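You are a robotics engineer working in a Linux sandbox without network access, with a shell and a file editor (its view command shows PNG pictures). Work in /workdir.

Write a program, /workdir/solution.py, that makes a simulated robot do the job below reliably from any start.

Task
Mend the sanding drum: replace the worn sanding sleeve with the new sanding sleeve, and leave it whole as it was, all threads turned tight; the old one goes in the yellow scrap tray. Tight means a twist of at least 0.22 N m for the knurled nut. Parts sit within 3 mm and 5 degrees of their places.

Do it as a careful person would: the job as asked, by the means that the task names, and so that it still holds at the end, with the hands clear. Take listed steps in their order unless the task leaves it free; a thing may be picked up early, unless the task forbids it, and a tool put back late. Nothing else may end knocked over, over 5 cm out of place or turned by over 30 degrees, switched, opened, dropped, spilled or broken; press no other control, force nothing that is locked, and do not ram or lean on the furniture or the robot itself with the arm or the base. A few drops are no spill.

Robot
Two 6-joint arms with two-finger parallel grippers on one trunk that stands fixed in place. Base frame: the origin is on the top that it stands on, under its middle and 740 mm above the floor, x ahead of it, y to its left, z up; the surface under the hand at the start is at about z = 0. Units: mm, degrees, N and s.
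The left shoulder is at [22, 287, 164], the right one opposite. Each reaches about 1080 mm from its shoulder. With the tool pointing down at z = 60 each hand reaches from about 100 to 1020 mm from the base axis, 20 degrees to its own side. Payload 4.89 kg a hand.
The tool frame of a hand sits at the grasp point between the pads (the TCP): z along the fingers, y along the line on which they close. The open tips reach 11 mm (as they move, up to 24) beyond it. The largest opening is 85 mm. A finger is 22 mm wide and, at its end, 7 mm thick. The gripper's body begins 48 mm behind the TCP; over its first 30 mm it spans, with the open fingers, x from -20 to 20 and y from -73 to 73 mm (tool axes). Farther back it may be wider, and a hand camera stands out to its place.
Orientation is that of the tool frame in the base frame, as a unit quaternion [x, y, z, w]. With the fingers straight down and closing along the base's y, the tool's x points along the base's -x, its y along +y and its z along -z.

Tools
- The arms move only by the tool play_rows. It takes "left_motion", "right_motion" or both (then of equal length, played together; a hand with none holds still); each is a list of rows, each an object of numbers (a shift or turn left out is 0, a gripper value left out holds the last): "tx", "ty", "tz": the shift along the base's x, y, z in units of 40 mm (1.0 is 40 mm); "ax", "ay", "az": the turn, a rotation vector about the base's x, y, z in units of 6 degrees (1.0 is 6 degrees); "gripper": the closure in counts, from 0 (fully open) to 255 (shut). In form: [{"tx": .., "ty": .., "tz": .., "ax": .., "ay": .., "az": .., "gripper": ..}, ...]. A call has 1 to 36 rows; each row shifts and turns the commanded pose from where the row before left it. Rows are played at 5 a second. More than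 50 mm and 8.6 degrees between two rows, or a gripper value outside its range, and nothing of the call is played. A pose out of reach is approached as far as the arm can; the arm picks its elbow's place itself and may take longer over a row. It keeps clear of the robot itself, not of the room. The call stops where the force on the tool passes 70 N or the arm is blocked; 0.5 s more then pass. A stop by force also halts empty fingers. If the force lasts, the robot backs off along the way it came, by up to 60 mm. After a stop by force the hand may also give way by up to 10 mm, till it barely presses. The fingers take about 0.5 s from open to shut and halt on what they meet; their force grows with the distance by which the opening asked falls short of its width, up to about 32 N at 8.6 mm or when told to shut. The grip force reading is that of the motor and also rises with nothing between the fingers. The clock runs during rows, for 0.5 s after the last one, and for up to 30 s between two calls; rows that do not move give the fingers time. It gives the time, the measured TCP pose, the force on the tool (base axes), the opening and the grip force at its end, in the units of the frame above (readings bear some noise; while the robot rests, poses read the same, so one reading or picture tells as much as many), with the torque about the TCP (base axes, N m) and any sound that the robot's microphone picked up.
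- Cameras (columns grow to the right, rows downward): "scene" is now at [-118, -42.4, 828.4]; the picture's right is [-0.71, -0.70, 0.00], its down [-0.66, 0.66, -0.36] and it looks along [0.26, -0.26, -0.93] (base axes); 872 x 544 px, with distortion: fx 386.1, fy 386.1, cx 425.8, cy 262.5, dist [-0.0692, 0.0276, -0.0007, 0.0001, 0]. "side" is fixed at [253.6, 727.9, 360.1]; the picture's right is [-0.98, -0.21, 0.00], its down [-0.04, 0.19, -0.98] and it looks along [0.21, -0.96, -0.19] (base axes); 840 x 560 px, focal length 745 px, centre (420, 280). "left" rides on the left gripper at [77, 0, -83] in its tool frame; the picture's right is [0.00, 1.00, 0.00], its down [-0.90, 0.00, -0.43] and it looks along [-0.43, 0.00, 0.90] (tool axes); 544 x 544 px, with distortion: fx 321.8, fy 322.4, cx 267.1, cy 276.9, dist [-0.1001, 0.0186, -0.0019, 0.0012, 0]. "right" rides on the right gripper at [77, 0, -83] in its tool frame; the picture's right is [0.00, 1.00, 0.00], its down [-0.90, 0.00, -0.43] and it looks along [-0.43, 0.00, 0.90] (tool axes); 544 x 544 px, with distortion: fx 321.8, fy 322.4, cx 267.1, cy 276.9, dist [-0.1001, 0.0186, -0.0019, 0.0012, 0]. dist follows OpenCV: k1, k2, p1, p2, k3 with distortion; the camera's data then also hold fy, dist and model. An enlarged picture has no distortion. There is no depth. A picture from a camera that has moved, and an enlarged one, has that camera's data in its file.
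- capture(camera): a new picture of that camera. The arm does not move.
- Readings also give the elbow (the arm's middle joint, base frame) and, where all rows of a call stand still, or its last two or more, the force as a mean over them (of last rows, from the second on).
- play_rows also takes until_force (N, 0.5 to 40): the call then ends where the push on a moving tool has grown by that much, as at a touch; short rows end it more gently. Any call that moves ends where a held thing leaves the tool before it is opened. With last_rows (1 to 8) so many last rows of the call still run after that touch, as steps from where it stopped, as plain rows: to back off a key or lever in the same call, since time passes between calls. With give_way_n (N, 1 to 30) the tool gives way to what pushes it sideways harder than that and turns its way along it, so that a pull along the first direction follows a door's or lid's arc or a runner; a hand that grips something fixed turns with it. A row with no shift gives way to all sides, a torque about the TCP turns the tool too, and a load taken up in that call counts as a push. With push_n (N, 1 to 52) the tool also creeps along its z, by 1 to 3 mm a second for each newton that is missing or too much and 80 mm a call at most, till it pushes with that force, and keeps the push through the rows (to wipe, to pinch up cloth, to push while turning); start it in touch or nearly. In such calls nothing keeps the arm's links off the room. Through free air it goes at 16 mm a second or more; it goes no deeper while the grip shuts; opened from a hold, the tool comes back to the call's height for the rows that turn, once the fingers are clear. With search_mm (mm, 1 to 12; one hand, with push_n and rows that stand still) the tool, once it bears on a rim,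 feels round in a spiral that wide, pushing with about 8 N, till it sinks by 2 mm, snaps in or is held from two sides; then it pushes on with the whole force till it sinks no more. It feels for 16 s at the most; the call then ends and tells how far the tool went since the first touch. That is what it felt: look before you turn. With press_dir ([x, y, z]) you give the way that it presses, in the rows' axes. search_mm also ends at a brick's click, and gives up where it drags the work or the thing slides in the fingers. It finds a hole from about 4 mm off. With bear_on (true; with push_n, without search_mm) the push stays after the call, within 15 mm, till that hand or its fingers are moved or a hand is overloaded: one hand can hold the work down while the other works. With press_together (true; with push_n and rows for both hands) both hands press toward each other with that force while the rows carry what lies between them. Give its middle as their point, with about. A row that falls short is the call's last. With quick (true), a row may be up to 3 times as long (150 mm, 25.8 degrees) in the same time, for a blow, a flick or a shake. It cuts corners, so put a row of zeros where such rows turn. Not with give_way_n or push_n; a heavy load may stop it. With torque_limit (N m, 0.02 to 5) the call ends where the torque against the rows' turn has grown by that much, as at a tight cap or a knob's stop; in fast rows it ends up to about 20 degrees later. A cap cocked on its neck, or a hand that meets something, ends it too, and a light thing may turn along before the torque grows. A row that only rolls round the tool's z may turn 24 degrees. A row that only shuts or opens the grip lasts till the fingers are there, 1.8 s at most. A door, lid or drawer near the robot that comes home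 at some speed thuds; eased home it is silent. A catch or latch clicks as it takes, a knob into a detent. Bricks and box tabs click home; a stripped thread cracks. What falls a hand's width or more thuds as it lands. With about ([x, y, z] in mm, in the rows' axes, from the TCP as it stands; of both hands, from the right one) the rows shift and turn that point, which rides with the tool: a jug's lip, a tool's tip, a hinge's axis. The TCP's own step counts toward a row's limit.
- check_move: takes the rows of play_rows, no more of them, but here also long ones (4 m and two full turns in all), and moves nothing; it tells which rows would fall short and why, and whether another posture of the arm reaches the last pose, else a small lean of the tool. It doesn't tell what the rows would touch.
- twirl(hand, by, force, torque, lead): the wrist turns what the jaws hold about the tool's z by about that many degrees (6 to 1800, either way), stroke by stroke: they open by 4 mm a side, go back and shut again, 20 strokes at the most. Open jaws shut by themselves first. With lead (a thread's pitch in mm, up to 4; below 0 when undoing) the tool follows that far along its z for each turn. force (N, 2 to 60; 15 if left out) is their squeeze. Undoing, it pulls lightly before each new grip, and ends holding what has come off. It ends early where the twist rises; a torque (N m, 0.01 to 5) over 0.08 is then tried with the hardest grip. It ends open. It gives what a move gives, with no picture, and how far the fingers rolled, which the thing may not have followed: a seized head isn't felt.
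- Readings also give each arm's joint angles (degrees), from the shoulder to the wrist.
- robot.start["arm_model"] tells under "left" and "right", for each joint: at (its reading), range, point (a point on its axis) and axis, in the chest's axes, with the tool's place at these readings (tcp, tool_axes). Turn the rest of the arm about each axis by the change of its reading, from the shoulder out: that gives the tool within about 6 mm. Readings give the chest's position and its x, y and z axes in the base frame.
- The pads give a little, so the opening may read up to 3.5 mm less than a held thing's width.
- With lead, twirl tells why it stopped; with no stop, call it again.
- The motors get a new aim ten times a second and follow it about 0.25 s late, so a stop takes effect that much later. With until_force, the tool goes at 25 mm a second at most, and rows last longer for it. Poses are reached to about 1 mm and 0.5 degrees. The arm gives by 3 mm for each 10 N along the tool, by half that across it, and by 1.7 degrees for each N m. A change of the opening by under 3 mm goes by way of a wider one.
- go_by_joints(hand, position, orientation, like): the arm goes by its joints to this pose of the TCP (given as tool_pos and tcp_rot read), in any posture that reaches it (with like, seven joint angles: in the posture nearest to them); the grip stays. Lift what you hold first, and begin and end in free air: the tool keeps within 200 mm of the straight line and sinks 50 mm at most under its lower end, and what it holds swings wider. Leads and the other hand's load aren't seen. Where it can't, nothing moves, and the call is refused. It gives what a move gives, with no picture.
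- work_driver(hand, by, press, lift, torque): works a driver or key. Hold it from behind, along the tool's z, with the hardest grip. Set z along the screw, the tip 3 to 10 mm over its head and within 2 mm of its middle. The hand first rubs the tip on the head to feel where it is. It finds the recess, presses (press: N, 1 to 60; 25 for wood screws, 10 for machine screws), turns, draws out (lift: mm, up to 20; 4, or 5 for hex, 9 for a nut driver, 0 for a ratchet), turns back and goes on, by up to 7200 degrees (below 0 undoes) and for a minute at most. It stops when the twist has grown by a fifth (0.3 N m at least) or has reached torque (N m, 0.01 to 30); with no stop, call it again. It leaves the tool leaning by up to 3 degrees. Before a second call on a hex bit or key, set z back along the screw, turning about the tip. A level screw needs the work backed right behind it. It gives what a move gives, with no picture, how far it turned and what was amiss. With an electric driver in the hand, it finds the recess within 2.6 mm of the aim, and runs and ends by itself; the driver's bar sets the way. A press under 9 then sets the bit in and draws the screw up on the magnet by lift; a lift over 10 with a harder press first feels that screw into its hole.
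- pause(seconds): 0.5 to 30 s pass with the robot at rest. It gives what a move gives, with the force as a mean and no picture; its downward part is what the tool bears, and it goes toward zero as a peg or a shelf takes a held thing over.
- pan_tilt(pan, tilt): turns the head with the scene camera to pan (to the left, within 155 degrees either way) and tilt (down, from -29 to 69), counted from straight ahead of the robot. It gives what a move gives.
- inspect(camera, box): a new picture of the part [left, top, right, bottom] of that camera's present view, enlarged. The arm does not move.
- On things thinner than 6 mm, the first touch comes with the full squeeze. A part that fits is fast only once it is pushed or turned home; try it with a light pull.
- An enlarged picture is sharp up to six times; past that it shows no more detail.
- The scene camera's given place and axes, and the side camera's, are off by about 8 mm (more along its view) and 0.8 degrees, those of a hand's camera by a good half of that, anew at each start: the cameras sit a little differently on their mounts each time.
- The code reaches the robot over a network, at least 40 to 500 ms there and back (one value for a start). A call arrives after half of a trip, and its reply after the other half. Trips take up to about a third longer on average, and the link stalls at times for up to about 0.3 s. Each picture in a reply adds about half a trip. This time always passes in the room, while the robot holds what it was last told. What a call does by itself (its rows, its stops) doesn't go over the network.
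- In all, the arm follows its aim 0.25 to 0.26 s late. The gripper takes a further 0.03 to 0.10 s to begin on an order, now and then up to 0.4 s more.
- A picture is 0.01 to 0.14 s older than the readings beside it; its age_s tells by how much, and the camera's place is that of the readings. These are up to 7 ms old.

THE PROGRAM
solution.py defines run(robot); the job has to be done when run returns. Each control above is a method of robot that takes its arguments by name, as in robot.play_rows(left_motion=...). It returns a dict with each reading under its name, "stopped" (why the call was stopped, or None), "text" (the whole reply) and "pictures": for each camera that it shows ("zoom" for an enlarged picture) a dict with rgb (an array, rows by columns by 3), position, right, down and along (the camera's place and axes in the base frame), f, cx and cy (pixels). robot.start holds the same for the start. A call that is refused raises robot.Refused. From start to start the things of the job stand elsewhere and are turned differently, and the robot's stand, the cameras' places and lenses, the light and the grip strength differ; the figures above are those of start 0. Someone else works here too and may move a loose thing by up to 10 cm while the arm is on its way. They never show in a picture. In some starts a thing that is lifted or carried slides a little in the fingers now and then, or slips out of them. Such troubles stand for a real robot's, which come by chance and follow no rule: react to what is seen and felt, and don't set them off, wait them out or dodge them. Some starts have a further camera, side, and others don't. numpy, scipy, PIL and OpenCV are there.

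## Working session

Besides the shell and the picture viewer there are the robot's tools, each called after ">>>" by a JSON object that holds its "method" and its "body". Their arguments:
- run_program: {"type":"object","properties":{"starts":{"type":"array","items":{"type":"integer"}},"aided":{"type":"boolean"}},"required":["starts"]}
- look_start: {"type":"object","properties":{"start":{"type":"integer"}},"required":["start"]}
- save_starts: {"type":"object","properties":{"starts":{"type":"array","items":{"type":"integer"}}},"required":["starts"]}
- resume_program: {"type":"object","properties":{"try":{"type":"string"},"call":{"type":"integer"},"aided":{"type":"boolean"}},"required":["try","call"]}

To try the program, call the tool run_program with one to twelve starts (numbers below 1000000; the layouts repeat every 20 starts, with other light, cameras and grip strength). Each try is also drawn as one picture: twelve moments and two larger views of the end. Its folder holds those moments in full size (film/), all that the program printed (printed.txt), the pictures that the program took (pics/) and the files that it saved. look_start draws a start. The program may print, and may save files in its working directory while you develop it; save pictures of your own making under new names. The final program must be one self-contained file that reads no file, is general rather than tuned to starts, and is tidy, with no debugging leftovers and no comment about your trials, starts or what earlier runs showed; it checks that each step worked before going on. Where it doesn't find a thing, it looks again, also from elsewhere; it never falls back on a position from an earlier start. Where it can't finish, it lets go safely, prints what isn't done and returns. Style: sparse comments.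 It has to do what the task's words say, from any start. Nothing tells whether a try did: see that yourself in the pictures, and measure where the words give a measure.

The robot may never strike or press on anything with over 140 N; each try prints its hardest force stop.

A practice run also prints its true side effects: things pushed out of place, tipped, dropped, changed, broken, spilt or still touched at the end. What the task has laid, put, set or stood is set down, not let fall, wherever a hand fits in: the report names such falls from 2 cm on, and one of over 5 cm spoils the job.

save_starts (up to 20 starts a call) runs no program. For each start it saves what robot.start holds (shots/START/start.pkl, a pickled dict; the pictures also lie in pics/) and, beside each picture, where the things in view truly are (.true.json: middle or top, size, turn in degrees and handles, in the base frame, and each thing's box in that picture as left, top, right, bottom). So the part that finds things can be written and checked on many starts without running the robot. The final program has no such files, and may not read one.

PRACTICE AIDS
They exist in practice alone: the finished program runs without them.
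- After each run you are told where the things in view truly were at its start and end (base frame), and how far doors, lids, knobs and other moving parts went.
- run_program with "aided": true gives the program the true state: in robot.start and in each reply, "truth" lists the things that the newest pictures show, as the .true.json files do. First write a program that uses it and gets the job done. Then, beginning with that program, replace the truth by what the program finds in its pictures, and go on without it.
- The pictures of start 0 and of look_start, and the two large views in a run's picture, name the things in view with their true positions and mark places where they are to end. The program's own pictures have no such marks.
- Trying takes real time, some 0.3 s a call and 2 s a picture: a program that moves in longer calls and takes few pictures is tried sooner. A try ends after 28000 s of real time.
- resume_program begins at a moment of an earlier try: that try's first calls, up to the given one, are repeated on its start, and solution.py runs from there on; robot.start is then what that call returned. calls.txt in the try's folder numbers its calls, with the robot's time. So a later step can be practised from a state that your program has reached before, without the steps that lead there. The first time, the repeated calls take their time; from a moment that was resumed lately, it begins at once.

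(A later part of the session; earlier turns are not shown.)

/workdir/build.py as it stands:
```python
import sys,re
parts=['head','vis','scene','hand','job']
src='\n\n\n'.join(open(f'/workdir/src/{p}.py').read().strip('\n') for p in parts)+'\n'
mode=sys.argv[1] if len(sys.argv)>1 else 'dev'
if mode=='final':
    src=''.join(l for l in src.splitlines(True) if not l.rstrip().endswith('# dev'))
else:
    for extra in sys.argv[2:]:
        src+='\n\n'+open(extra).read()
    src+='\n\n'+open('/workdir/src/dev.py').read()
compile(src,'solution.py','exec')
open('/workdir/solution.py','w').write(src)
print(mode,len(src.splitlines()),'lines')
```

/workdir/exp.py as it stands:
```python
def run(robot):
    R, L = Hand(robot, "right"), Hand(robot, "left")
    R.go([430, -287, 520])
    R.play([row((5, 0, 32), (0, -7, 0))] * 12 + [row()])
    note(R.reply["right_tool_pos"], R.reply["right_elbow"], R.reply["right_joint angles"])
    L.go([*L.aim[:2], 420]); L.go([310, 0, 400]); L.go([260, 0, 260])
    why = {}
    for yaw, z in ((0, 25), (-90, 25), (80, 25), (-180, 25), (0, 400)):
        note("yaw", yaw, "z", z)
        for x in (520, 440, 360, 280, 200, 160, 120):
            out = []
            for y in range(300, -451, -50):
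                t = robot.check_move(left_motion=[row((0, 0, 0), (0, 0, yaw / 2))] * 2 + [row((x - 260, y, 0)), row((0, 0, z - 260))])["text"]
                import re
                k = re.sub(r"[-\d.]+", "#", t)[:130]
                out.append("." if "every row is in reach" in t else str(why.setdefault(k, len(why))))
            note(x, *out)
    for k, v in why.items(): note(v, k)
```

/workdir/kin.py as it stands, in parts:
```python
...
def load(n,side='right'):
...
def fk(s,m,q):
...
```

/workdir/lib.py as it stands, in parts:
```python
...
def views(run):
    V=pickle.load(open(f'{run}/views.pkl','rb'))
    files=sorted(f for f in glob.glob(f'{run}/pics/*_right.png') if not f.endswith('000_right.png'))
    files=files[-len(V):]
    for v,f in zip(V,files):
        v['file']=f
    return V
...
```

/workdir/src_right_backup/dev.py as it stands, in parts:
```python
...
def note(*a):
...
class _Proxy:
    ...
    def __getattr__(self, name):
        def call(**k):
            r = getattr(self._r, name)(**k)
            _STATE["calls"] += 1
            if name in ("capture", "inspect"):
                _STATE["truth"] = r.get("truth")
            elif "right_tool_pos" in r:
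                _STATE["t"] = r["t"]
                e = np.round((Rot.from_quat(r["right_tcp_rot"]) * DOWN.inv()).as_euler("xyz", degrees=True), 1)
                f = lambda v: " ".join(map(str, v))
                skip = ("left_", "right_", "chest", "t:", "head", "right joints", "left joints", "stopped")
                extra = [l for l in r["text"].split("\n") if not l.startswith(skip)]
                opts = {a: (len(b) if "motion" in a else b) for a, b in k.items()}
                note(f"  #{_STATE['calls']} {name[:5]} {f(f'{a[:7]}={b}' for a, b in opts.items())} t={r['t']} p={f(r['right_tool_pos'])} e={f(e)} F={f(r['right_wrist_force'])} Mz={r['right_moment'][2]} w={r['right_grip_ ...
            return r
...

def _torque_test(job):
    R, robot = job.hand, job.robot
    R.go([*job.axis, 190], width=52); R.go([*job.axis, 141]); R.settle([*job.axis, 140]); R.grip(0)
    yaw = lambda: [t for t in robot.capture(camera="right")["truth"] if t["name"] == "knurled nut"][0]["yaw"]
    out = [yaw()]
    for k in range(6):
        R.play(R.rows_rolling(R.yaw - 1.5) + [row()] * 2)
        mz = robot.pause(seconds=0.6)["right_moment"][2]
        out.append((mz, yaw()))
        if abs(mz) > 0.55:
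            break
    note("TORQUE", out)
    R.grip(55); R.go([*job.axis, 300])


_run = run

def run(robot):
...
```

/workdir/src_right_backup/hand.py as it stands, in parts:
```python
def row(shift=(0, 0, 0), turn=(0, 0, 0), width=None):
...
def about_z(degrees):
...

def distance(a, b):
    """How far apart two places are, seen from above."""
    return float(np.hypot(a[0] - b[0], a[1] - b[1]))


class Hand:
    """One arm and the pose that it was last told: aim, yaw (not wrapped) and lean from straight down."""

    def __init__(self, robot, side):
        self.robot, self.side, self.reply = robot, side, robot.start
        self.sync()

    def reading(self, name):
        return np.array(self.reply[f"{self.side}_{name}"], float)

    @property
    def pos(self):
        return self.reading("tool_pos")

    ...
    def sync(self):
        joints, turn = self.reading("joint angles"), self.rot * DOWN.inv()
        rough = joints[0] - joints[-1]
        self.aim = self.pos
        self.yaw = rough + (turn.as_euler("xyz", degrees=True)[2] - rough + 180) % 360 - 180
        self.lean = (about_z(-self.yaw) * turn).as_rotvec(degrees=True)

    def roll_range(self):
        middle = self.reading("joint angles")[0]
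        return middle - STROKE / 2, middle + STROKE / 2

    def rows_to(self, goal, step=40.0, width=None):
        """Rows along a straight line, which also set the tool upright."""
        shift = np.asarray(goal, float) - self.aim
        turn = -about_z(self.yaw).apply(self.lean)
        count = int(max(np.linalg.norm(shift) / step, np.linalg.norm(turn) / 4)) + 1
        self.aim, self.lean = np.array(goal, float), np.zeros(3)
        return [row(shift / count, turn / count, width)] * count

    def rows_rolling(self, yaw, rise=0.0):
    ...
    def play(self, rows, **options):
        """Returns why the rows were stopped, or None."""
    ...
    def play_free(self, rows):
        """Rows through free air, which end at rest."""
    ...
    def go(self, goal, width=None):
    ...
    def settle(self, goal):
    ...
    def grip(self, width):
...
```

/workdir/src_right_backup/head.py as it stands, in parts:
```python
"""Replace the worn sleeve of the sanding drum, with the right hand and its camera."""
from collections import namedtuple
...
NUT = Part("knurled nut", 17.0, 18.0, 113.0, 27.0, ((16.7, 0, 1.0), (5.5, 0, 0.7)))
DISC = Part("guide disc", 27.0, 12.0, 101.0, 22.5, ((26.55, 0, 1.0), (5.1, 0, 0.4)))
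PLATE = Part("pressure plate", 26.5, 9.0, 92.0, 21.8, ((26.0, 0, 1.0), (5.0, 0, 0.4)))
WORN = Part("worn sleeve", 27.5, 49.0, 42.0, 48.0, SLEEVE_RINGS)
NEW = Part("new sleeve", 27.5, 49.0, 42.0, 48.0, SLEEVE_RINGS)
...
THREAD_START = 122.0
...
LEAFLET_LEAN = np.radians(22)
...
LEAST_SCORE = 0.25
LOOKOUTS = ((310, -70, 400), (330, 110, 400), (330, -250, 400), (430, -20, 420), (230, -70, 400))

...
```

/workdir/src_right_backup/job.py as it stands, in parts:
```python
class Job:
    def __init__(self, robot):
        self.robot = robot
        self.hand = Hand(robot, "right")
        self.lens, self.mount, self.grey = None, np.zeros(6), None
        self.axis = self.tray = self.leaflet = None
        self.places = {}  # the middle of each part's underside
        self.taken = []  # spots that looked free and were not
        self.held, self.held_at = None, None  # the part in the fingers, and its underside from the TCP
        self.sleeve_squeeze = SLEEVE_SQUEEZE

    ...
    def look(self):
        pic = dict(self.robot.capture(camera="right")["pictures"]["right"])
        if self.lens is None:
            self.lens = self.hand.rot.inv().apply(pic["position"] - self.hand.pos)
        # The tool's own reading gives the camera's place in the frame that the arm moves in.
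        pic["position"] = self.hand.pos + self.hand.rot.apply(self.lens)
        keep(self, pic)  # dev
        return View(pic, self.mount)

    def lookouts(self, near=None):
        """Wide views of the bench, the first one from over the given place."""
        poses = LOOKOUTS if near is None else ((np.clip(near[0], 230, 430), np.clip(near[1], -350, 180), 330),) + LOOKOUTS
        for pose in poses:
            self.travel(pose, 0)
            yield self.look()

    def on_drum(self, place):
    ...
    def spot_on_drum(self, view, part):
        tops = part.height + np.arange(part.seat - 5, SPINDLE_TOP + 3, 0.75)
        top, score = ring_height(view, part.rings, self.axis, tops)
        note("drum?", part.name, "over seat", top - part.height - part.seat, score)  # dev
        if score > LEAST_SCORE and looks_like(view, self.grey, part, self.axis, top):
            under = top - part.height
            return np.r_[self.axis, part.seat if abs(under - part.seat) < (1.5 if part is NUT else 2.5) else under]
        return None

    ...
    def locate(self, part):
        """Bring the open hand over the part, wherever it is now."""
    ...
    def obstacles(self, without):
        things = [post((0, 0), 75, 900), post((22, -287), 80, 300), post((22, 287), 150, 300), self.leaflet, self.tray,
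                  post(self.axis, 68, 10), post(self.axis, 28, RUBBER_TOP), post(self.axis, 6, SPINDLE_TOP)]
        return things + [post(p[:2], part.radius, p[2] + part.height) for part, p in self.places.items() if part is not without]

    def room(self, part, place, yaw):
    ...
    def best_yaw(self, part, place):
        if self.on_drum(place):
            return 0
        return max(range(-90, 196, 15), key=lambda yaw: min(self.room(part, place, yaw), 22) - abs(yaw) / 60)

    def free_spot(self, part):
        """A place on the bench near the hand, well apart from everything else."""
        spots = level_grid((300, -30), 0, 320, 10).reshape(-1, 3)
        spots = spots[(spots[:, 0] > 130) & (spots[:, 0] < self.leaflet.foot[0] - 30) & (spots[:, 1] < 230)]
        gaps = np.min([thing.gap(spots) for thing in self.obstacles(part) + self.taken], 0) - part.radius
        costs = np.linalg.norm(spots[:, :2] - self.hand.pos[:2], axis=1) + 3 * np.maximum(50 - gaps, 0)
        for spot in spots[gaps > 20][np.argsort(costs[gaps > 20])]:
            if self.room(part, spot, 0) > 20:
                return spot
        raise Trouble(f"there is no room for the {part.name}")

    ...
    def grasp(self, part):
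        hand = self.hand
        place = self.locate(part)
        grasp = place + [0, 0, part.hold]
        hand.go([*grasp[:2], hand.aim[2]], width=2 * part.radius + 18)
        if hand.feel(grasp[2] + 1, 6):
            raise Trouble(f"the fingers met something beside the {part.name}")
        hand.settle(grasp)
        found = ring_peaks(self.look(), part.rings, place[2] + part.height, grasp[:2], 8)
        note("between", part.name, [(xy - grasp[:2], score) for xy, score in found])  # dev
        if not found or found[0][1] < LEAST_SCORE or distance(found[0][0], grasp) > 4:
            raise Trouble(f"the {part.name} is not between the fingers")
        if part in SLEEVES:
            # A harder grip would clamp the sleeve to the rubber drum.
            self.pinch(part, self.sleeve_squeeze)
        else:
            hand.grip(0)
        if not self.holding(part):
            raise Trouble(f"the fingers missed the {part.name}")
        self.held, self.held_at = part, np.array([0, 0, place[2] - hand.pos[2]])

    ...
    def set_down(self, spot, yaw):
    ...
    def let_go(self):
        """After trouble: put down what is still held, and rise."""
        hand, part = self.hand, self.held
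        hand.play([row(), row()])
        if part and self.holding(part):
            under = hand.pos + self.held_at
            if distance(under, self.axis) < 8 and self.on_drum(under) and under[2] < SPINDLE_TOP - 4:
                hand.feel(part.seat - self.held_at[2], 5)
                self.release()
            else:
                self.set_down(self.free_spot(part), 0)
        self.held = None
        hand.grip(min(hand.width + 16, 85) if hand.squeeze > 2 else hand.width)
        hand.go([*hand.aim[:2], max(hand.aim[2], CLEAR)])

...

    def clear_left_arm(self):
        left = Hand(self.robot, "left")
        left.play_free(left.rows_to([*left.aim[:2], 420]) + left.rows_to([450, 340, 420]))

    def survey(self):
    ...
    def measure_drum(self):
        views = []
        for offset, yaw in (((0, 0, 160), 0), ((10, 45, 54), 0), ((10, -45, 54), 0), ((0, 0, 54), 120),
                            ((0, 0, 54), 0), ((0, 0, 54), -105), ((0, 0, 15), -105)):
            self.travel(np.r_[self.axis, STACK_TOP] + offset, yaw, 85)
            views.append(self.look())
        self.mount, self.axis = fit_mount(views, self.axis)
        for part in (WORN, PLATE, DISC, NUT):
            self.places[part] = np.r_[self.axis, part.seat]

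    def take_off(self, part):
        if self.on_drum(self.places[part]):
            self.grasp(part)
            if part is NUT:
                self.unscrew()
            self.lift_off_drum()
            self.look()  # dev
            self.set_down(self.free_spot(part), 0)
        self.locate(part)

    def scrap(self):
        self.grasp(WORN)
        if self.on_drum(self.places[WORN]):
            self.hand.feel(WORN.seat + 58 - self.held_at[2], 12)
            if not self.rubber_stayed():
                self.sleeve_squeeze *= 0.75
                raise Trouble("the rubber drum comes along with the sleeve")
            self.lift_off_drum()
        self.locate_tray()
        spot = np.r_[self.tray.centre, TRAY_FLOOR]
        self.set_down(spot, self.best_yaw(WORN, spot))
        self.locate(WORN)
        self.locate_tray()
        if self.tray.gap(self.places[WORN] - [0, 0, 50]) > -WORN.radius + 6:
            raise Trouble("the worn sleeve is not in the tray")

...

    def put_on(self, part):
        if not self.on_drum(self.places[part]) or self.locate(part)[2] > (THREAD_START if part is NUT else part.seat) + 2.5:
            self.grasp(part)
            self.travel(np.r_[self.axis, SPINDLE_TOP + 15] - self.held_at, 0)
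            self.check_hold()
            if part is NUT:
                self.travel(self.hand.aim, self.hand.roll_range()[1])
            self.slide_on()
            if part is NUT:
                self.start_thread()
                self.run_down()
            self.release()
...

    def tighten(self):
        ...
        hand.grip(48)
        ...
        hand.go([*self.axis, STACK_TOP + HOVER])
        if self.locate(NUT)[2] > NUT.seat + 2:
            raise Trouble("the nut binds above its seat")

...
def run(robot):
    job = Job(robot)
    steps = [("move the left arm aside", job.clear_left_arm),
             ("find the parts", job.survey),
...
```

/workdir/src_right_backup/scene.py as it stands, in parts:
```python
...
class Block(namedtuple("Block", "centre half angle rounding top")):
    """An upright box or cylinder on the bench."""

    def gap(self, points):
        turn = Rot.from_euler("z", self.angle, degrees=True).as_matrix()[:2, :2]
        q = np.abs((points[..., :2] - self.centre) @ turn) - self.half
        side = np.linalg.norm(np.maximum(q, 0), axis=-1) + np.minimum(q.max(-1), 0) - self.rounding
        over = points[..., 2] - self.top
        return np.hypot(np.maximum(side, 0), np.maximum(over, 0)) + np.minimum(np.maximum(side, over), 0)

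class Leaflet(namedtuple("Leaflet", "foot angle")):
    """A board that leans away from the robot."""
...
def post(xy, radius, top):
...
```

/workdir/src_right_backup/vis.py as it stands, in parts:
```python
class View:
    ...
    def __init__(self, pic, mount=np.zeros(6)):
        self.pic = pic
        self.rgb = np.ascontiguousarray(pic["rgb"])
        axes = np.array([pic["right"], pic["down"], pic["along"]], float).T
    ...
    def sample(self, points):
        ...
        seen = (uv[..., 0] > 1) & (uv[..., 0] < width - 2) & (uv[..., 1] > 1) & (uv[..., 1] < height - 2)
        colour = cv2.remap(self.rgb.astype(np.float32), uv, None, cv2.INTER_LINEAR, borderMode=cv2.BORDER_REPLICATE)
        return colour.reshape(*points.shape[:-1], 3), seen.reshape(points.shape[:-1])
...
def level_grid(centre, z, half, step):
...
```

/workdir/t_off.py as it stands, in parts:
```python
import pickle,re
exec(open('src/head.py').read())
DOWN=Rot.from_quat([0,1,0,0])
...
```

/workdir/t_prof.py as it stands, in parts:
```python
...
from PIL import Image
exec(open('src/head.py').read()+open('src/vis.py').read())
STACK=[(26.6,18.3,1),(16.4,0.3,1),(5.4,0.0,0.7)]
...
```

```bash
cd /workdir; cat > t_park.py <<'E'
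from kin import *
s,m=load(0)
D=Rot.from_quat([0,1,0,0])
def track(way,q):
    for (p0,y0,l0),(p1,y1,l1) in zip(way,way[1:]):
        for u in np.linspace(0,1,7)[1:]:
            p=np.array(p0)*(1-u)+np.array(p1)*u
            want=(Rot.from_euler('z',y0*(1-u)+y1*u,degrees=True)*Rot.from_euler('y',l0*(1-u)+l1*u,degrees=True)*D).as_matrix()
            f=lambda q:(lambda r:np.r_[r[1]-p,200*(r[2]-want).ravel(),q[2]])(fk(s,m,q))
            r=least_squares(f,q);q=r.x
            P=fk(s,m,q)[0]
            print(p,q,'sh',P[1],'elb',P[3],'w1',P[4],round(r.cost,1))
track([((490,-272,342),0,0),((430,-287,520),0,0),((490,-287,920),0,-75),((380,20,930),0,-75)],np.array(m['at']))
print()
track([((490,-272,342),0,0),((430,-287,520),0,0),((490,-287,920),0,-75),((380,20,930),40,-75)],np.array(m['at']))
E
python3 t_park.py
```

```text
[ 480.  -274.5  371.7] [ 1.6 -9.1  0.  94.7 85.6 90.   1.6] sh [  56.5 -282.1  164. ] elb [  -7.1 -414.9  583.7] w1 [ 383.6 -404.2  613.7] 0.0
[ 470.  -277.   401.3] [  1.3 -10.1  -0.   91.1  81.1  90.    1.3] sh [  57.2 -282.1  164. ] elb [ -14.3 -414.7  582.4] w1 [ 372.9 -406.1  643.3] 0.0
[ 460.  -279.5  431. ] [  0.9 -10.7  -0.   87.2  76.5  90.    0.9] sh [  58. -282.  164.] elb [ -19.  -414.3  581.6] w1 [ 362.2 -408.1  673. ] 0.0
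[ 450.  -282.   460.7] [  0.6 -11.   -0.   83.   71.9  90.    0.6] sh [  58.8 -282.   164. ] elb [ -21.3 -413.9  581.1] w1 [ 351.4 -410.   702.7] 0.0
[ 440.  -284.5  490.3] [  0.2 -11.    0.   78.3  67.3  90.    0.2] sh [  59.7 -282.   164. ] elb [ -21.1 -413.4  581.2] w1 [ 340.6 -411.9  732.3] 0.0
[ 430. -287.  520.] [ -0.2 -10.7  -0.   73.3  62.6  90.   -0.2] sh [  60.6 -282.   164. ] elb [ -18.3 -412.8  581.7] w1 [ 329.7 -413.7  762. ] 0.0
[ 440.  -287.   586.7] [ -0.2 -12.7   0.   68.1  67.9  90.   -0.2] sh [  60.6 -282.   164. ] elb [ -33.  -412.8  578.7] w1 [ 289.7 -413.7  801.3] 0.0
[ 450.  -287.   653.3] [ -0.2 -13.9  -0.   63.5  74.6  89.9  -0.2] sh [  60.7 -282.   164. ] elb [ -41.9 -412.7  576.5] w1 [ 256.7 -413.7  830.4] 0.0
[ 460. -287.  720.] [ -0.2 -14.5  -0.   59.8  82.8  89.9  -0.2] sh [  60.8 -282.   164. ] elb [ -45.8 -412.6  575.5] w1 [ 232.9 -413.7  851.2] 0.0
[ 470.  -287.   786.7] [ -0.2 -14.2   0.   56.6  92.3  89.8  -0.2] sh [  60.8 -282.   164. ] elb [ -44.2 -412.6  576. ] w1 [ 219.8 -413.7  865.7] 0.0
[ 480.  -287.   853.3] [ -0.3 -13.    0.   53.5 102.9  89.8  -0.1] sh [  60.9 -282.   164. ] elb [ -35.6 -412.6  578. ] w1 [ 218.6 -413.7  876.4] 0.0
[ 490. -287.  920.] [ -0.3 -10.5   0.   49.6 114.1  89.7  -0.1] sh [  60.9 -282.   164. ] elb [ -17.4 -412.7  581.8] w1 [ 229.8 -413.8  886.1] 0.0
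[ 471.7 -235.8  921.7] [ 14.5  -7.8   0.   47.2 113.9 104.    3.8] sh [  25.8 -286.4  164. ] elb [   2.8 -427.6  585.1] w1 [ 243.8 -365.4  888. ] 0.0
[ 453.3 -184.7  923.3] [ 27.8  -3.8   0.   43.3 112.7 116.8   7.8] sh [  -4.1 -297.9  164. ] elb [  32.3 -426.8  588.1] w1 [ 253.1 -310.5  890.3] 0.0
[ 435.  -133.5  925. ] [ 39.    1.4   0.   37.7 110.1 127.4  11.8] sh [ -26.6 -312.7  164. ] elb [  63.7 -408.2  588.9] w1 [ 255.8 -252.7  893.2] 0.0
[416.7 -82.3 926.7] [ 48.1   7.9  -0.   29.5 105.5 136.   16.1] sh [ -42.5 -327.9  164. ] elb [  93.9 -372.   585. ] w1 [ 252.6 -194.8  896.6] 0.0
[398.3 -31.2 928.3] [ 55.5  17.4  -0.   15.   97.  142.8  20.7] sh [ -53.5 -341.9  164. ] elb [ 126.3 -311.4  569.6] w1 [ 245.1 -138.3  900.7] 0.0
[380.  20. 930.] [ 61.3  27.4   0.   -0.   91.1 147.8  22.9] sh [ -60.9 -353.8  164. ] elb [ 147.8 -245.2  541.4] w1 [234.2 -87.  889.6] 69.7

[ 480.  -274.5  371.7] [ 1.6 -9.1  0.  94.7 85.6 90.   1.6] sh [  56.5 -282.1  164. ] elb [  -7.1 -414.9  583.7] w1 [ 383.6 -404.2  613.7] 0.0
[ 470.  -277.   401.3] [  1.3 -10.1  -0.   91.1  81.1  90.    1.3] sh [  57.2 -282.1  164. ] elb [ -14.3 -414.7  582.4] w1 [ 372.9 -406.1  643.3] 0.0
[ 460.  -279.5  431. ] [  0.9 -10.7  -0.   87.2  76.5  90.    0.9] sh [  58. -282.  164.] elb [ -19.  -414.3  581.6] w1 [ 362.2 -408.1  673. ] 0.0
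[ 450.  -282.   460.7] [  0.6 -11.   -0.   83.   71.9  90.    0.6] sh [  58.8 -282.   164. ] elb [ -21.3 -413.9  581.1] w1 [ 351.4 -410.   702.7] 0.0
[ 440.  -284.5  490.3] [  0.2 -11.    0.   78.3  67.3  90.    0.2] sh [  59.7 -282.   164. ] elb [ -21.1 -413.4  581.2] w1 [ 340.6 -411.9  732.3] 0.0
[ 430. -287.  520.] [ -0.2 -10.7  -0.   73.3  62.6  90.   -0.2] sh [  60.6 -282.   164. ] elb [ -18.3 -412.8  581.7] w1 [ 329.7 -413.7  762. ] 0.0
[ 440.  -287.   586.7] [ -0.2 -12.7   0.   68.1  67.9  90.   -0.2] sh [  60.6 -282.   164. ] elb [ -33.  -412.8  578.7] w1 [ 289.7 -413.7  801.3] 0.0
[ 450.  -287.   653.3] [ -0.2 -13.9  -0.   63.5  74.6  89.9  -0.2] sh [  60.7 -282.   164. ] elb [ -41.9 -412.7  576.5] w1 [ 256.7 -413.7  830.4] 0.0
[ 460. -287.  720.] [ -0.2 -14.5  -0.   59.8  82.8  89.9  -0.2] sh [  60.8 -282.   164. ] elb [ -45.8 -412.6  575.5] w1 [ 232.9 -413.7  851.2] 0.0
[ 470.  -287.   786.7] [ -0.2 -14.2   0.   56.6  92.3  89.8  -0.2] sh [  60.8 -282.   164. ] elb [ -44.2 -412.6  576. ] w1 [ 219.8 -413.7  865.7] 0.0
[ 480.  -287.   853.3] [ -0.3 -13.    0.   53.5 102.9  89.8  -0.1] sh [  60.9 -282.   164. ] elb [ -35.6 -412.6  578. ] w1 [ 218.6 -413.7  876.4] 0.0
[ 490. -287.  920.] [ -0.3 -10.5   0.   49.6 114.1  89.7  -0.1] sh [  60.9 -282.   164. ] elb [ -17.4 -412.7  581.8] w1 [ 229.8 -413.8  886.1] 0.0
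[ 471.7 -235.8  921.7] [  7.  -10.1   0.   48.9 113.8  90.3   0.1] sh [  43.4 -283.1  164. ] elb [ -14.6 -422.2  582.4] w1 [ 229.3 -392.1  887.8] 0.0
[ 453.3 -184.7  923.3] [ 14.6  -8.9  -0.   47.7 113.8  91.2   0.3] sh [  25.6 -286.4  164. ] elb [  -5.  -429.7  583.9] w1 [ 232.7 -368.   889.5] 0.0
[ 435.  -133.5  925. ] [ 21.9  -6.9  -0.   45.8 113.9  91.8   0.5] sh [   8.9 -291.9  164. ] elb [  10.2 -432.5  585.9] w1 [ 238.6 -340.9  891.1] 0.0
[416.7 -82.3 926.7] [ 28.5  -4.2  -0.   43.2 113.9  91.8   0.5] sh [  -5.7 -298.8  164. ] elb [  29.3 -428.9  587.8] w1 [ 245.7 -311.1  892.8] 0.0
[398.3 -31.2 928.3] [ 34.4  -0.9   0.   39.7 113.8  91.1   0.3] sh [ -17.8 -306.2  164. ] elb [  50.9 -417.9  589. ] w1 [ 253.5 -279.   894.5] 0.0
[380.  20. 930.] [ 39.5   3.3  -0.   35.  113.3  89.5  -0.1] sh [ -27.6 -313.5  164. ] elb [  74.5 -399.1  588.3] w1 [ 261.8 -244.7  896.1] 0.0
```

```bash
cd /workdir; python3 - <<'E'
import re
def sub(f,a,b,n=1):
    s=open(f).read(); assert s.count(a)>=1,(f,a); open(f,'w').write(s.replace(a,b) if n==0 else s.replace(a,b,n))
H='src/hand.py';J='src/job.py';D='src/dev.py'
sub('src/head.py','with the right hand and','with the left hand and')
sub('src/head.py','LOOKOUTS = ((310, -70, 400), (330, 110, 400), (330, -250, 400), (430, -20, 420), (230, -70, 400))',
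 'LEFT_BASE, RIGHT_BASE = (60, 420), (60, -420)\nLOOKOUTS = ((310, -60, 400), (330, 130, 400), (310, -220, 380), (420, 0, 420), (220, -30, 400))')
sub(H,'''    """One arm and the pose that it was last told: aim, yaw (not wrapped) and lean from straight down."""
''','''    """One arm and the pose that it was last told: aim, yaw (not wrapped) and lean from straight down.

    tilt is the lean that is wanted, about the line on which the fingers close; above 0 it lifts the camera.
    """
''')
sub(H,'''robot, side, robot.start
''','''robot, side, robot.start
        self.sense, self.tilt = 1 if side == "right" else -1, 0
''')
sub(H,'rough = joints[0] - joints[-1]','rough = self.sense * (joints[0] - joints[-1])')
sub(H,'middle = self.reading("joint angles")[0]','middle = self.sense * self.reading("joint angles")[0]')
sub(H,'''    def rows_to(self, goal, step=40.0, width=None):
        """Rows along a straight line, which also set the tool upright."""
        shift = np.asarray(goal, float) - self.aim
        turn = -about_z(self.yaw).apply(self.lean)
        count = int(max(np.linalg.norm(shift) / step, np.linalg.norm(turn) / 4)) + 1
        self.aim, self.lean = np.array(goal, float), np.zeros(3)
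''','''    def rows_to(self, goal, step=40.0, width=None, swing=0.0):
        """Rows along a straight line, which also bring the tool to its tilt."""
        shift = np.asarray(goal, float) - self.aim
        before = about_z(self.yaw) * Rot.from_rotvec(self.lean, degrees=True)
        turn = (attitude(self.yaw + swing, self.tilt) * before.inv()).as_rotvec(degrees=True)
        count = int(max(np.linalg.norm(shift) / step, np.linalg.norm(turn) / 6)) + 1
        self.aim, self.yaw, self.lean = np.array(goal, float), self.yaw + swing, np.array([0.0, self.tilt, 0.0])
''')
sub(H,'''def distance(a, b):''','''def attitude(yaw, tilt):
    return Rot.from_euler("yz", [tilt, yaw], degrees=True)


def distance(a, b):''')
sub(J,'Hand(robot, "right")','Hand(robot, "left")')
sub(J,'self.robot.capture(camera="right")["pictures"]["right"]','self.robot.capture(camera="left")["pictures"]["left"]')
sub(J,'np.clip(near[0], 230, 430), np.clip(near[1], -350, 180), 330','np.clip(near[0], 230, 420), np.clip(near[1], -260, 200), 330')
sub(J,'post((22, -287), 80, 300), post((22, 287), 150, 300), self.leaflet, self.tray,\n                  post(','post(RIGHT_BASE, 100, 900), post((-28, -314), 90, 900), post(LEFT_BASE, 200, 900),\n                  self.leaflet, self.tray, post(')
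sub(J,'range(-90, 196, 15)','range(-195, 91, 15)')
sub(J,'''        spots = level_grid((300, -30), 0, 320, 10).reshape(-1, 3)
        spots = spots[(spots[:, 0] > 130) & (spots[:, 0] < self.leaflet.foot[0] - 30) & (spots[:, 1] < 230)]
''','''        spots = level_grid((300, 0), 0, 300, 10).reshape(-1, 3)
        reach = np.linalg.norm(spots[:, :2] - LEFT_BASE, axis=1)
        spots = spots[(spots[:, 0] > 130) & (self.leaflet.ahead(spots) > 55) & (reach > 280) & (reach < 760)]
''')
sub(J,'''            if self.room(part, spot, 0) > 20:
                return spot
''','''            yaw = self.best_yaw(part, spot)
            if self.room(part, spot, yaw) > 20:
                return spot, yaw
''')
sub(J,'self.set_down(self.free_spot(part), 0)','self.set_down(*self.free_spot(part))',0)
sub('src/scene.py','''    def gap(self, points):
        turn = Rot.from_euler("z", self.angle, degrees=True).as_matrix()[:2, :2]
        q = (points[..., :2] - self.foot) @ turn
        front = points[..., 2] * np.sin(LEAFLET_LEAN) - q[..., 0] * np.cos(LEAFLET_LEAN)
        return np.maximum(np.maximum(front, np.abs(q[..., 1]) - 235), points[..., 2] - 275)
''','''    def local(self, points):
        return (points[..., :2] - self.foot) @ about_z(self.angle).as_matrix()[:2, :2]

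    def ahead(self, points):
        return points[..., 2] * np.sin(LEAFLET_LEAN) - self.local(points)[..., 0] * np.cos(LEAFLET_LEAN)

    def gap(self, points):
        beside = np.abs(self.local(points)[..., 1]) - 235
        return np.maximum(np.maximum(self.ahead(points), beside), points[..., 2] - 275)
''')
sub(J,'''    def clear_left_arm(self):
        left = Hand(self.robot, "left")
        left.play_free(left.rows_to([*left.aim[:2], 420]) + left.rows_to([450, 340, 420]))
''','''    def park_right_arm(self):
        """A wall on the right leaves that arm's elbow too little room, so it waits overhead."""
        right, left = Hand(self.robot, "right"), self.hand
        left.play_free(left.rows_to([*left.aim[:2], 400]) + left.rows_to([400, 160, 400]))
        right.go([430, -287, 520])
        right.tilt = -75
        right.play_free(right.rows_to([490, -287, 920]) + right.rows_to([380, 20, 930], swing=40 - right.yaw))
''')
sub(J,'("move the left arm aside", job.clear_left_arm)','("move the right arm aside", job.park_right_arm)')
sub(J,'((0, 0, 54), 120)','((0, 0, 54), -120)')
sub(J,'((0, 0, 54), -105), ((0, 0, 15), -105)','((0, 0, 54), 100), ((0, 0, 15), 100)')
sub(J,'''        if self.on_drum(self.places[part]):
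            self.grasp(part)
            if part is NUT:''','''        if self.on_drum(self.locate(part)):
            self.grasp(part)
            if part is NUT:''')
sub(J,'''        place = self.locate(part)
        grasp = place''','''        place = self.places[part]
        grasp = place''')
sub(J,'''        self.grasp(WORN)
''','''        self.locate(WORN)
        self.grasp(WORN)
''')
sub(J,'''        if not self.on_drum(self.places[part]) or self.locate(part)[2] > (THREAD_START if part is NUT else part.seat) + 2.5:
''','''        if not self.seated(part):
''')
sub(J,'''        place = self.locate(part)
        if not self.on_drum(place) or place[2] > (THREAD_START if part is NUT else part.seat) + 2.5:
''','''        if not self.seated(part):
''')
sub(J,'''    def put_on(self, part):''','''    def seated(self, part):
        place = self.locate(part)
        return self.on_drum(place) and place[2] < part.seat + 1

    def put_on(self, part):''')
sub(J,'abs(under - part.seat) < (1.5 if part is NUT else 2.5)','under < part.seat + 4.6')
sub(J,'if self.locate(NUT)[2] > NUT.seat + 2:','if not self.seated(NUT):')
sub('src/vis.py','''self.rgb = np.ascontiguousarray(pic["rgb"])''','''self.rgb = np.ascontiguousarray(pic["rgb"], np.float32)''')
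sub('src/vis.py','self.rgb.astype(np.float32)','self.rgb')
s=open(D).read().replace('r["right_','r["left_').replace("r['right_","r['left_").replace('"right_tool_pos"','"left_tool_pos"').replace('camera="right"','camera="left"').replace('["right_moment"]','["left_moment"]')
a=s.index('def _torque_test'); b=s.index('_run = run')
s=s[:a]+'''def _torque_test(job):
    R, robot = job.hand, job.robot
    R.go([*job.axis, 190], width=52); R.go([*job.axis, 141]); R.settle([*job.axis, 140])
    yaw = lambda: [t for t in robot.capture(camera="left")["truth"] if t["name"] == "knurled nut"][0]["yaw"]
    out = [yaw()]
    for limit in (0.22, 0.3, 0.4):
        R.play([row(width=46)] + R.rows_rolling(30) + [row(), row(width=0), row()])
        stopped = R.play([row(turn=(0, 0, -3))] * 10, torque_limit=limit)
        R.sync()
        out.append((limit, bool(stopped), R.yaw - 30, yaw()))
    note("TORQUE", out)
    R.grip(55); R.go([*job.axis, 300])


'''+s[b:]
open(D,'w').write(s)
s=open('lib.py').read().replace("files=sorted(f for f in glob.glob(f'{run}/pics/*_right.png') if not f.endswith('000_right.png'))","side='right' if int(run.split('/')[-1][:3])<20 else 'left'\n    files=sorted((f for f in glob.glob(f'{run}/pics/*_{side}.png') if not f.endswith(f'/000_{side}.png')),key=lambda f:int(f.split('/')[-1].split('_')[0]))").replace("files=files[-len(V):]","files=files[:len(V)]")
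open('lib.py','w').write(s)
E
cat > t_spots.py <<'E'
from lib import *
import json
class FakeHand: pass
for n in range(20):
    T={}
    for f in glob.glob(f'/workdir/shots/{n}/**/*.true.json',recursive=True):
        d=json.load(open(f)); d=d if isinstance(d,list) else d.get('things',d)
        for t in d: T[t['name']]=t
    j=Job.__new__(Job); j.hand=FakeHand(); j.taken=[]
    j.axis=np.array(T['worn sanding sleeve']['centre'][:2]); j.hand.pos=np.r_[j.axis,170]
    tr=T.get('yellow scrap tray') or dict(centre=[j.axis[0]+20,j.axis[1]-300],yaw=-90)
    j.tray=Block(np.array(tr['centre'][:2]),np.array([70,55]),tr['yaw'],0,30)
    L=T['leaflet'];a=L['yaw']+90
    j.leaflet=Leaflet(np.array(L['centre'][:2])-about_z(a).apply([96,0,0])[:2],a)
    j.places={NEW:np.r_[T['new sanding sleeve']['centre'][:2],0]}
    for p in (WORN,PLATE,DISC,NUT): j.places[p]=np.r_[j.axis,p.seat]
    out=[];t=time.time()
    for p in (NUT,DISC,PLATE,WORN):
        try:
            s,y=j.free_spot(p); j.places[p]=s; out.append((s[:2].astype(int).tolist(),y))
        except Trouble as e: out.append(str(e))
    y=j.best_yaw(NEW,j.places[NEW])
    print(n,j.axis,j.leaflet.foot,out,'new',y,round(j.room(NEW,j.places[NEW],y)),round(time.time()-t,1))
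E
python3 t_spots.py; grep -h survey runs/016_start2[08]/log.txt
```

```text
0 [250.  32.] [345.01 -11.32] [([140, 110], -15), ([250, 180], 0), ([140, -140], 0), ([270, -130], -15)] new 90 19 1.4
1 [350.  82.] [474.37 140.63] [([230, 20], 0), ([210, 120], 0), ([280, 210], 15), ([380, 220], 0)] new 60 22 0.6
2 [350.  32.] [481.06  -5.35] [([230, -30], 0), ([210, 70], 0), ([280, 160], 0), ([390, 170], 0)] new 0 38 0.6
3 [350.  32.] [495.06  82.35] [([230, -30], 0), ([210, 70], 0), ([280, 160], 0), ([400, 170], 0)] new -15 26 0.6
4 [350. -18.] [482.06  46.65] [([230, -80], -30), ([210, 20], 0), ([380, -160], 0), ([280, 110], 0)] new 0 44 0.6
5 [300.  82.] [465.01 155.32] [([180, 20], -45), ([160, 120], 0), ([370, 210], 0), ([250, -60], 0)] new 0 37 0.9
6 [300.  82.] [396. 117.] [([180, 20], -45), ([160, 120], 0), ([300, 230], 15), ([220, 180], 75)] new -45 26 0.8
7 [300.  82.] [455.01  95.32] [([190, 160], 75), ([370, 210], 0), ([270, 220], -180), ([150, 70], -30)] new -45 23 0.8
8 [200.  32.] [341.53 150.03] [([240, 160], 0), ([280, 220], 15), 'there is no room for the pressure plate', ([160, 150], 60)] new 0 36 3.3
9 [350.  32.] [496.37  24.63] [([240, 110], 0), ([410, -100], 0), ([210, 0], -30), ([280, 200], 15)] new 15 22 0.6
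10 [300.  82.] [407.01 175.32] [([180, 20], -45), ([160, 120], 0), ([300, 230], 15), ([220, 180], 75)] new 0 25 0.9
11 [300.  82.] [445.53 124.03] [([190, 160], 75), ([240, -50], -15), ([370, 210], 0), ([270, 220], -180)] new -30 24 0.8
12 [300.  82.] [416.06  45.35] [([180, 20], -45), ([160, 120], 0), ([340, 220], 0), ([250, -60], 0)] new 0 30 0.6
13 [350.  82.] [487.01  61.32] [([240, 160], 0), ([210, 40], 0), ([390, 220], 0), ([410, -50], 0)] new 15 23 0.6
14 [250.  82.] [396.53  97.03] [([280, -50], 0), ([320, 210], 0), ([140, 130], -15), ([140, -130], 0)] new 45 30 1.2
15 [350.  82.] [452.13 151.02] [([230, 20], 0), ([210, 120], 0), ([320, -60], 0), ([280, 210], 15)] new 0 66 0.6
16 [350.  82.] [512.01 108.68] [([230, 20], 0), ([410, -50], 0), ([210, 120], 0), ([280, 210], 15)] new -15 18 0.6
17 [350.  82.] [502.01 135.32] [([230, 20], 0), ([210, 120], 0), ([280, 210], 15), ([390, 220], 0)] new -15 16 0.6
18 [300.  82.] [423.01 158.32] [([190, 160], 75), ([330, -60], 0), ([340, 220], 0), ([230, -60], 0)] new -45 29 0.6
19 [350.  32.] [509.13  18.02] [([230, -30], 0), ([210, 70], 0), ([380, -110], 0), ([420, 160], 0)] new -60 21 0.9
survey [[264.32 -271.41] [74.46 55.88] 89.05 0 30] [[341.58 -14.38] -1.50] [246.57 31.44] [208.74 -63.83 0.00]
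survey [[219.79 -262.40] [72.23 54.57] 89.88 0 30] [[342.89 159.20] -6.00] [200.29 33.94] [189.05 -116.22 0.00]
```

```bash
cd /workdir; python3 - <<'E'
def sub(f,a,b,n=1):
    s=open(f).read(); assert s.count(a)>=1,(f,a); open(f,'w').write(s.replace(a,b) if n==0 else s.replace(a,b,n))
J='src/job.py'
sub(J,'self.leaflet.ahead(spots) > 55','self.leaflet.ahead(spots) > 0')
sub(J,'''        for spot in spots[gaps > 20][np.argsort(costs[gaps > 20])]:
            yaw = self.best_yaw(part, spot)
            if self.room(part, spot, yaw) > 20:
''','''        for spot in spots[gaps > 12][np.argsort(costs[gaps > 12])]:
            yaw = self.best_yaw(part, spot)
            if self.room(part, spot, yaw) > 15:
''')
sub(J,'+ 3 * np.maximum(50 - gaps, 0)','+ 4 * np.maximum(50 - gaps, 0)')
sub(J,'range(-195, 91, 15)','range(-165, 91, 15)')
E
python3 t_spots.py; python3 build.py dev
```

```text
0 [250.  32.] [345.01 -11.32] [([140, 110], -15), ([250, 180], 0), ([140, -140], 0), ([270, -130], -15)] new 90 19 0.8
1 [350.  82.] [474.37 140.63] [([230, 20], 0), ([210, 120], 0), ([280, 210], 15), ([380, 220], 0)] new 60 22 0.6
2 [350.  32.] [481.06  -5.35] [([230, -30], 0), ([210, 70], 0), ([280, 160], 0), ([390, 170], 0)] new 0 38 0.6
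3 [350.  32.] [495.06  82.35] [([230, -30], 0), ([210, 70], 0), ([280, 160], 0), ([400, 170], 0)] new -15 26 0.5
4 [350. -18.] [482.06  46.65] [([230, -80], -30), ([210, 20], 0), ([380, -160], 0), ([280, 110], 0)] new 0 44 0.6
5 [300.  82.] [465.01 155.32] [([180, 20], -45), ([160, 120], 0), ([370, 210], 0), ([250, -60], 0)] new 0 37 0.8
6 [300.  82.] [396. 117.] [([180, 20], -45), ([160, 120], 0), ([300, 230], 15), ([200, -80], 0)] new -45 26 0.6
7 [300.  82.] [455.01  95.32] [([170, 120], 0), ([370, 210], 0), ([270, 220], 15), ([400, 10], 0)] new 30 23 0.6
8 [200.  32.] [341.53 150.03] [([250, 160], 0), ([150, 150], 60), ([260, -80], 0), ([290, 100], 0)] new 0 36 0.7
9 [350.  32.] [496.37  24.63] [([220, 70], 0), ([410, -100], 0), ([270, 150], 0), ([170, -10], 45)] new 15 22 0.6
10 [300.  82.] [407.01 175.32] [([180, 20], -45), ([160, 120], 0), ([300, 230], 15), ([190, -80], 15)] new 0 25 0.8
11 [300.  82.] [445.53 124.03] [([270, -50], 0), ([370, 210], 0), ([180, 160], 60), ([270, 220], 90)] new -30 24 0.7
12 [300.  82.] [416.06  45.35] [([180, 20], -45), ([160, 120], 0), ([340, 220], 0), ([250, -60], 0)] new 0 30 0.6
13 [350.  82.] [487.01  61.32] [([220, 120], 0), ([280, 210], 15), ([400, 220], 0), ([210, 20], 0)] new 15 23 0.6
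14 [250.  82.] [396.53  97.03] [([280, -50], 0), ([320, 210], 0), ([140, 140], -15), ([350, 140], -15)] new 45 30 0.8
15 [350.  82.] [452.13 151.02] [([230, 20], 0), ([210, 120], 0), ([320, -60], 0), ([280, 210], 15)] new 0 66 0.5
16 [350.  82.] [512.01 108.68] [([230, 20], 0), ([410, -50], 0), ([210, 120], 0), ([280, 210], 15)] new -15 18 0.5
17 [350.  82.] [502.01 135.32] [([230, 20], 0), ([210, 120], 0), ([280, 210], 15), ([420, -50], 0)] new -15 16 0.5
18 [300.  82.] [423.01 158.32] [([270, -50], 0), ([170, 150], 60), ([340, 220], 0), ([350, -40], 0)] new -45 29 0.7
19 [350.  32.] [509.13  18.02] [([230, -30], 0), ([210, 70], 0), ([320, -110], 0), ([280, 160], 0)] new -60 21 0.6
dev 918 lines
```

```bash
cd /workdir; python3 - <<'E'
def sub(f,a,b,n=1):
    s=open(f).read(); assert s.count(a)>=1,(f,a); open(f,'w').write(s.replace(a,b) if n==0 else s.replace(a,b,n))
J='src/job.py'
sub(J,'place[2] < part.seat + 1','place[2] < (THREAD_START + 4 if part is NUT else part.seat + 1)')
sub(J,'if not self.seated(NUT):','if self.locate(NUT)[2] != NUT.seat:')
E
python3 build.py dev
```

```text
dev 918 lines
```

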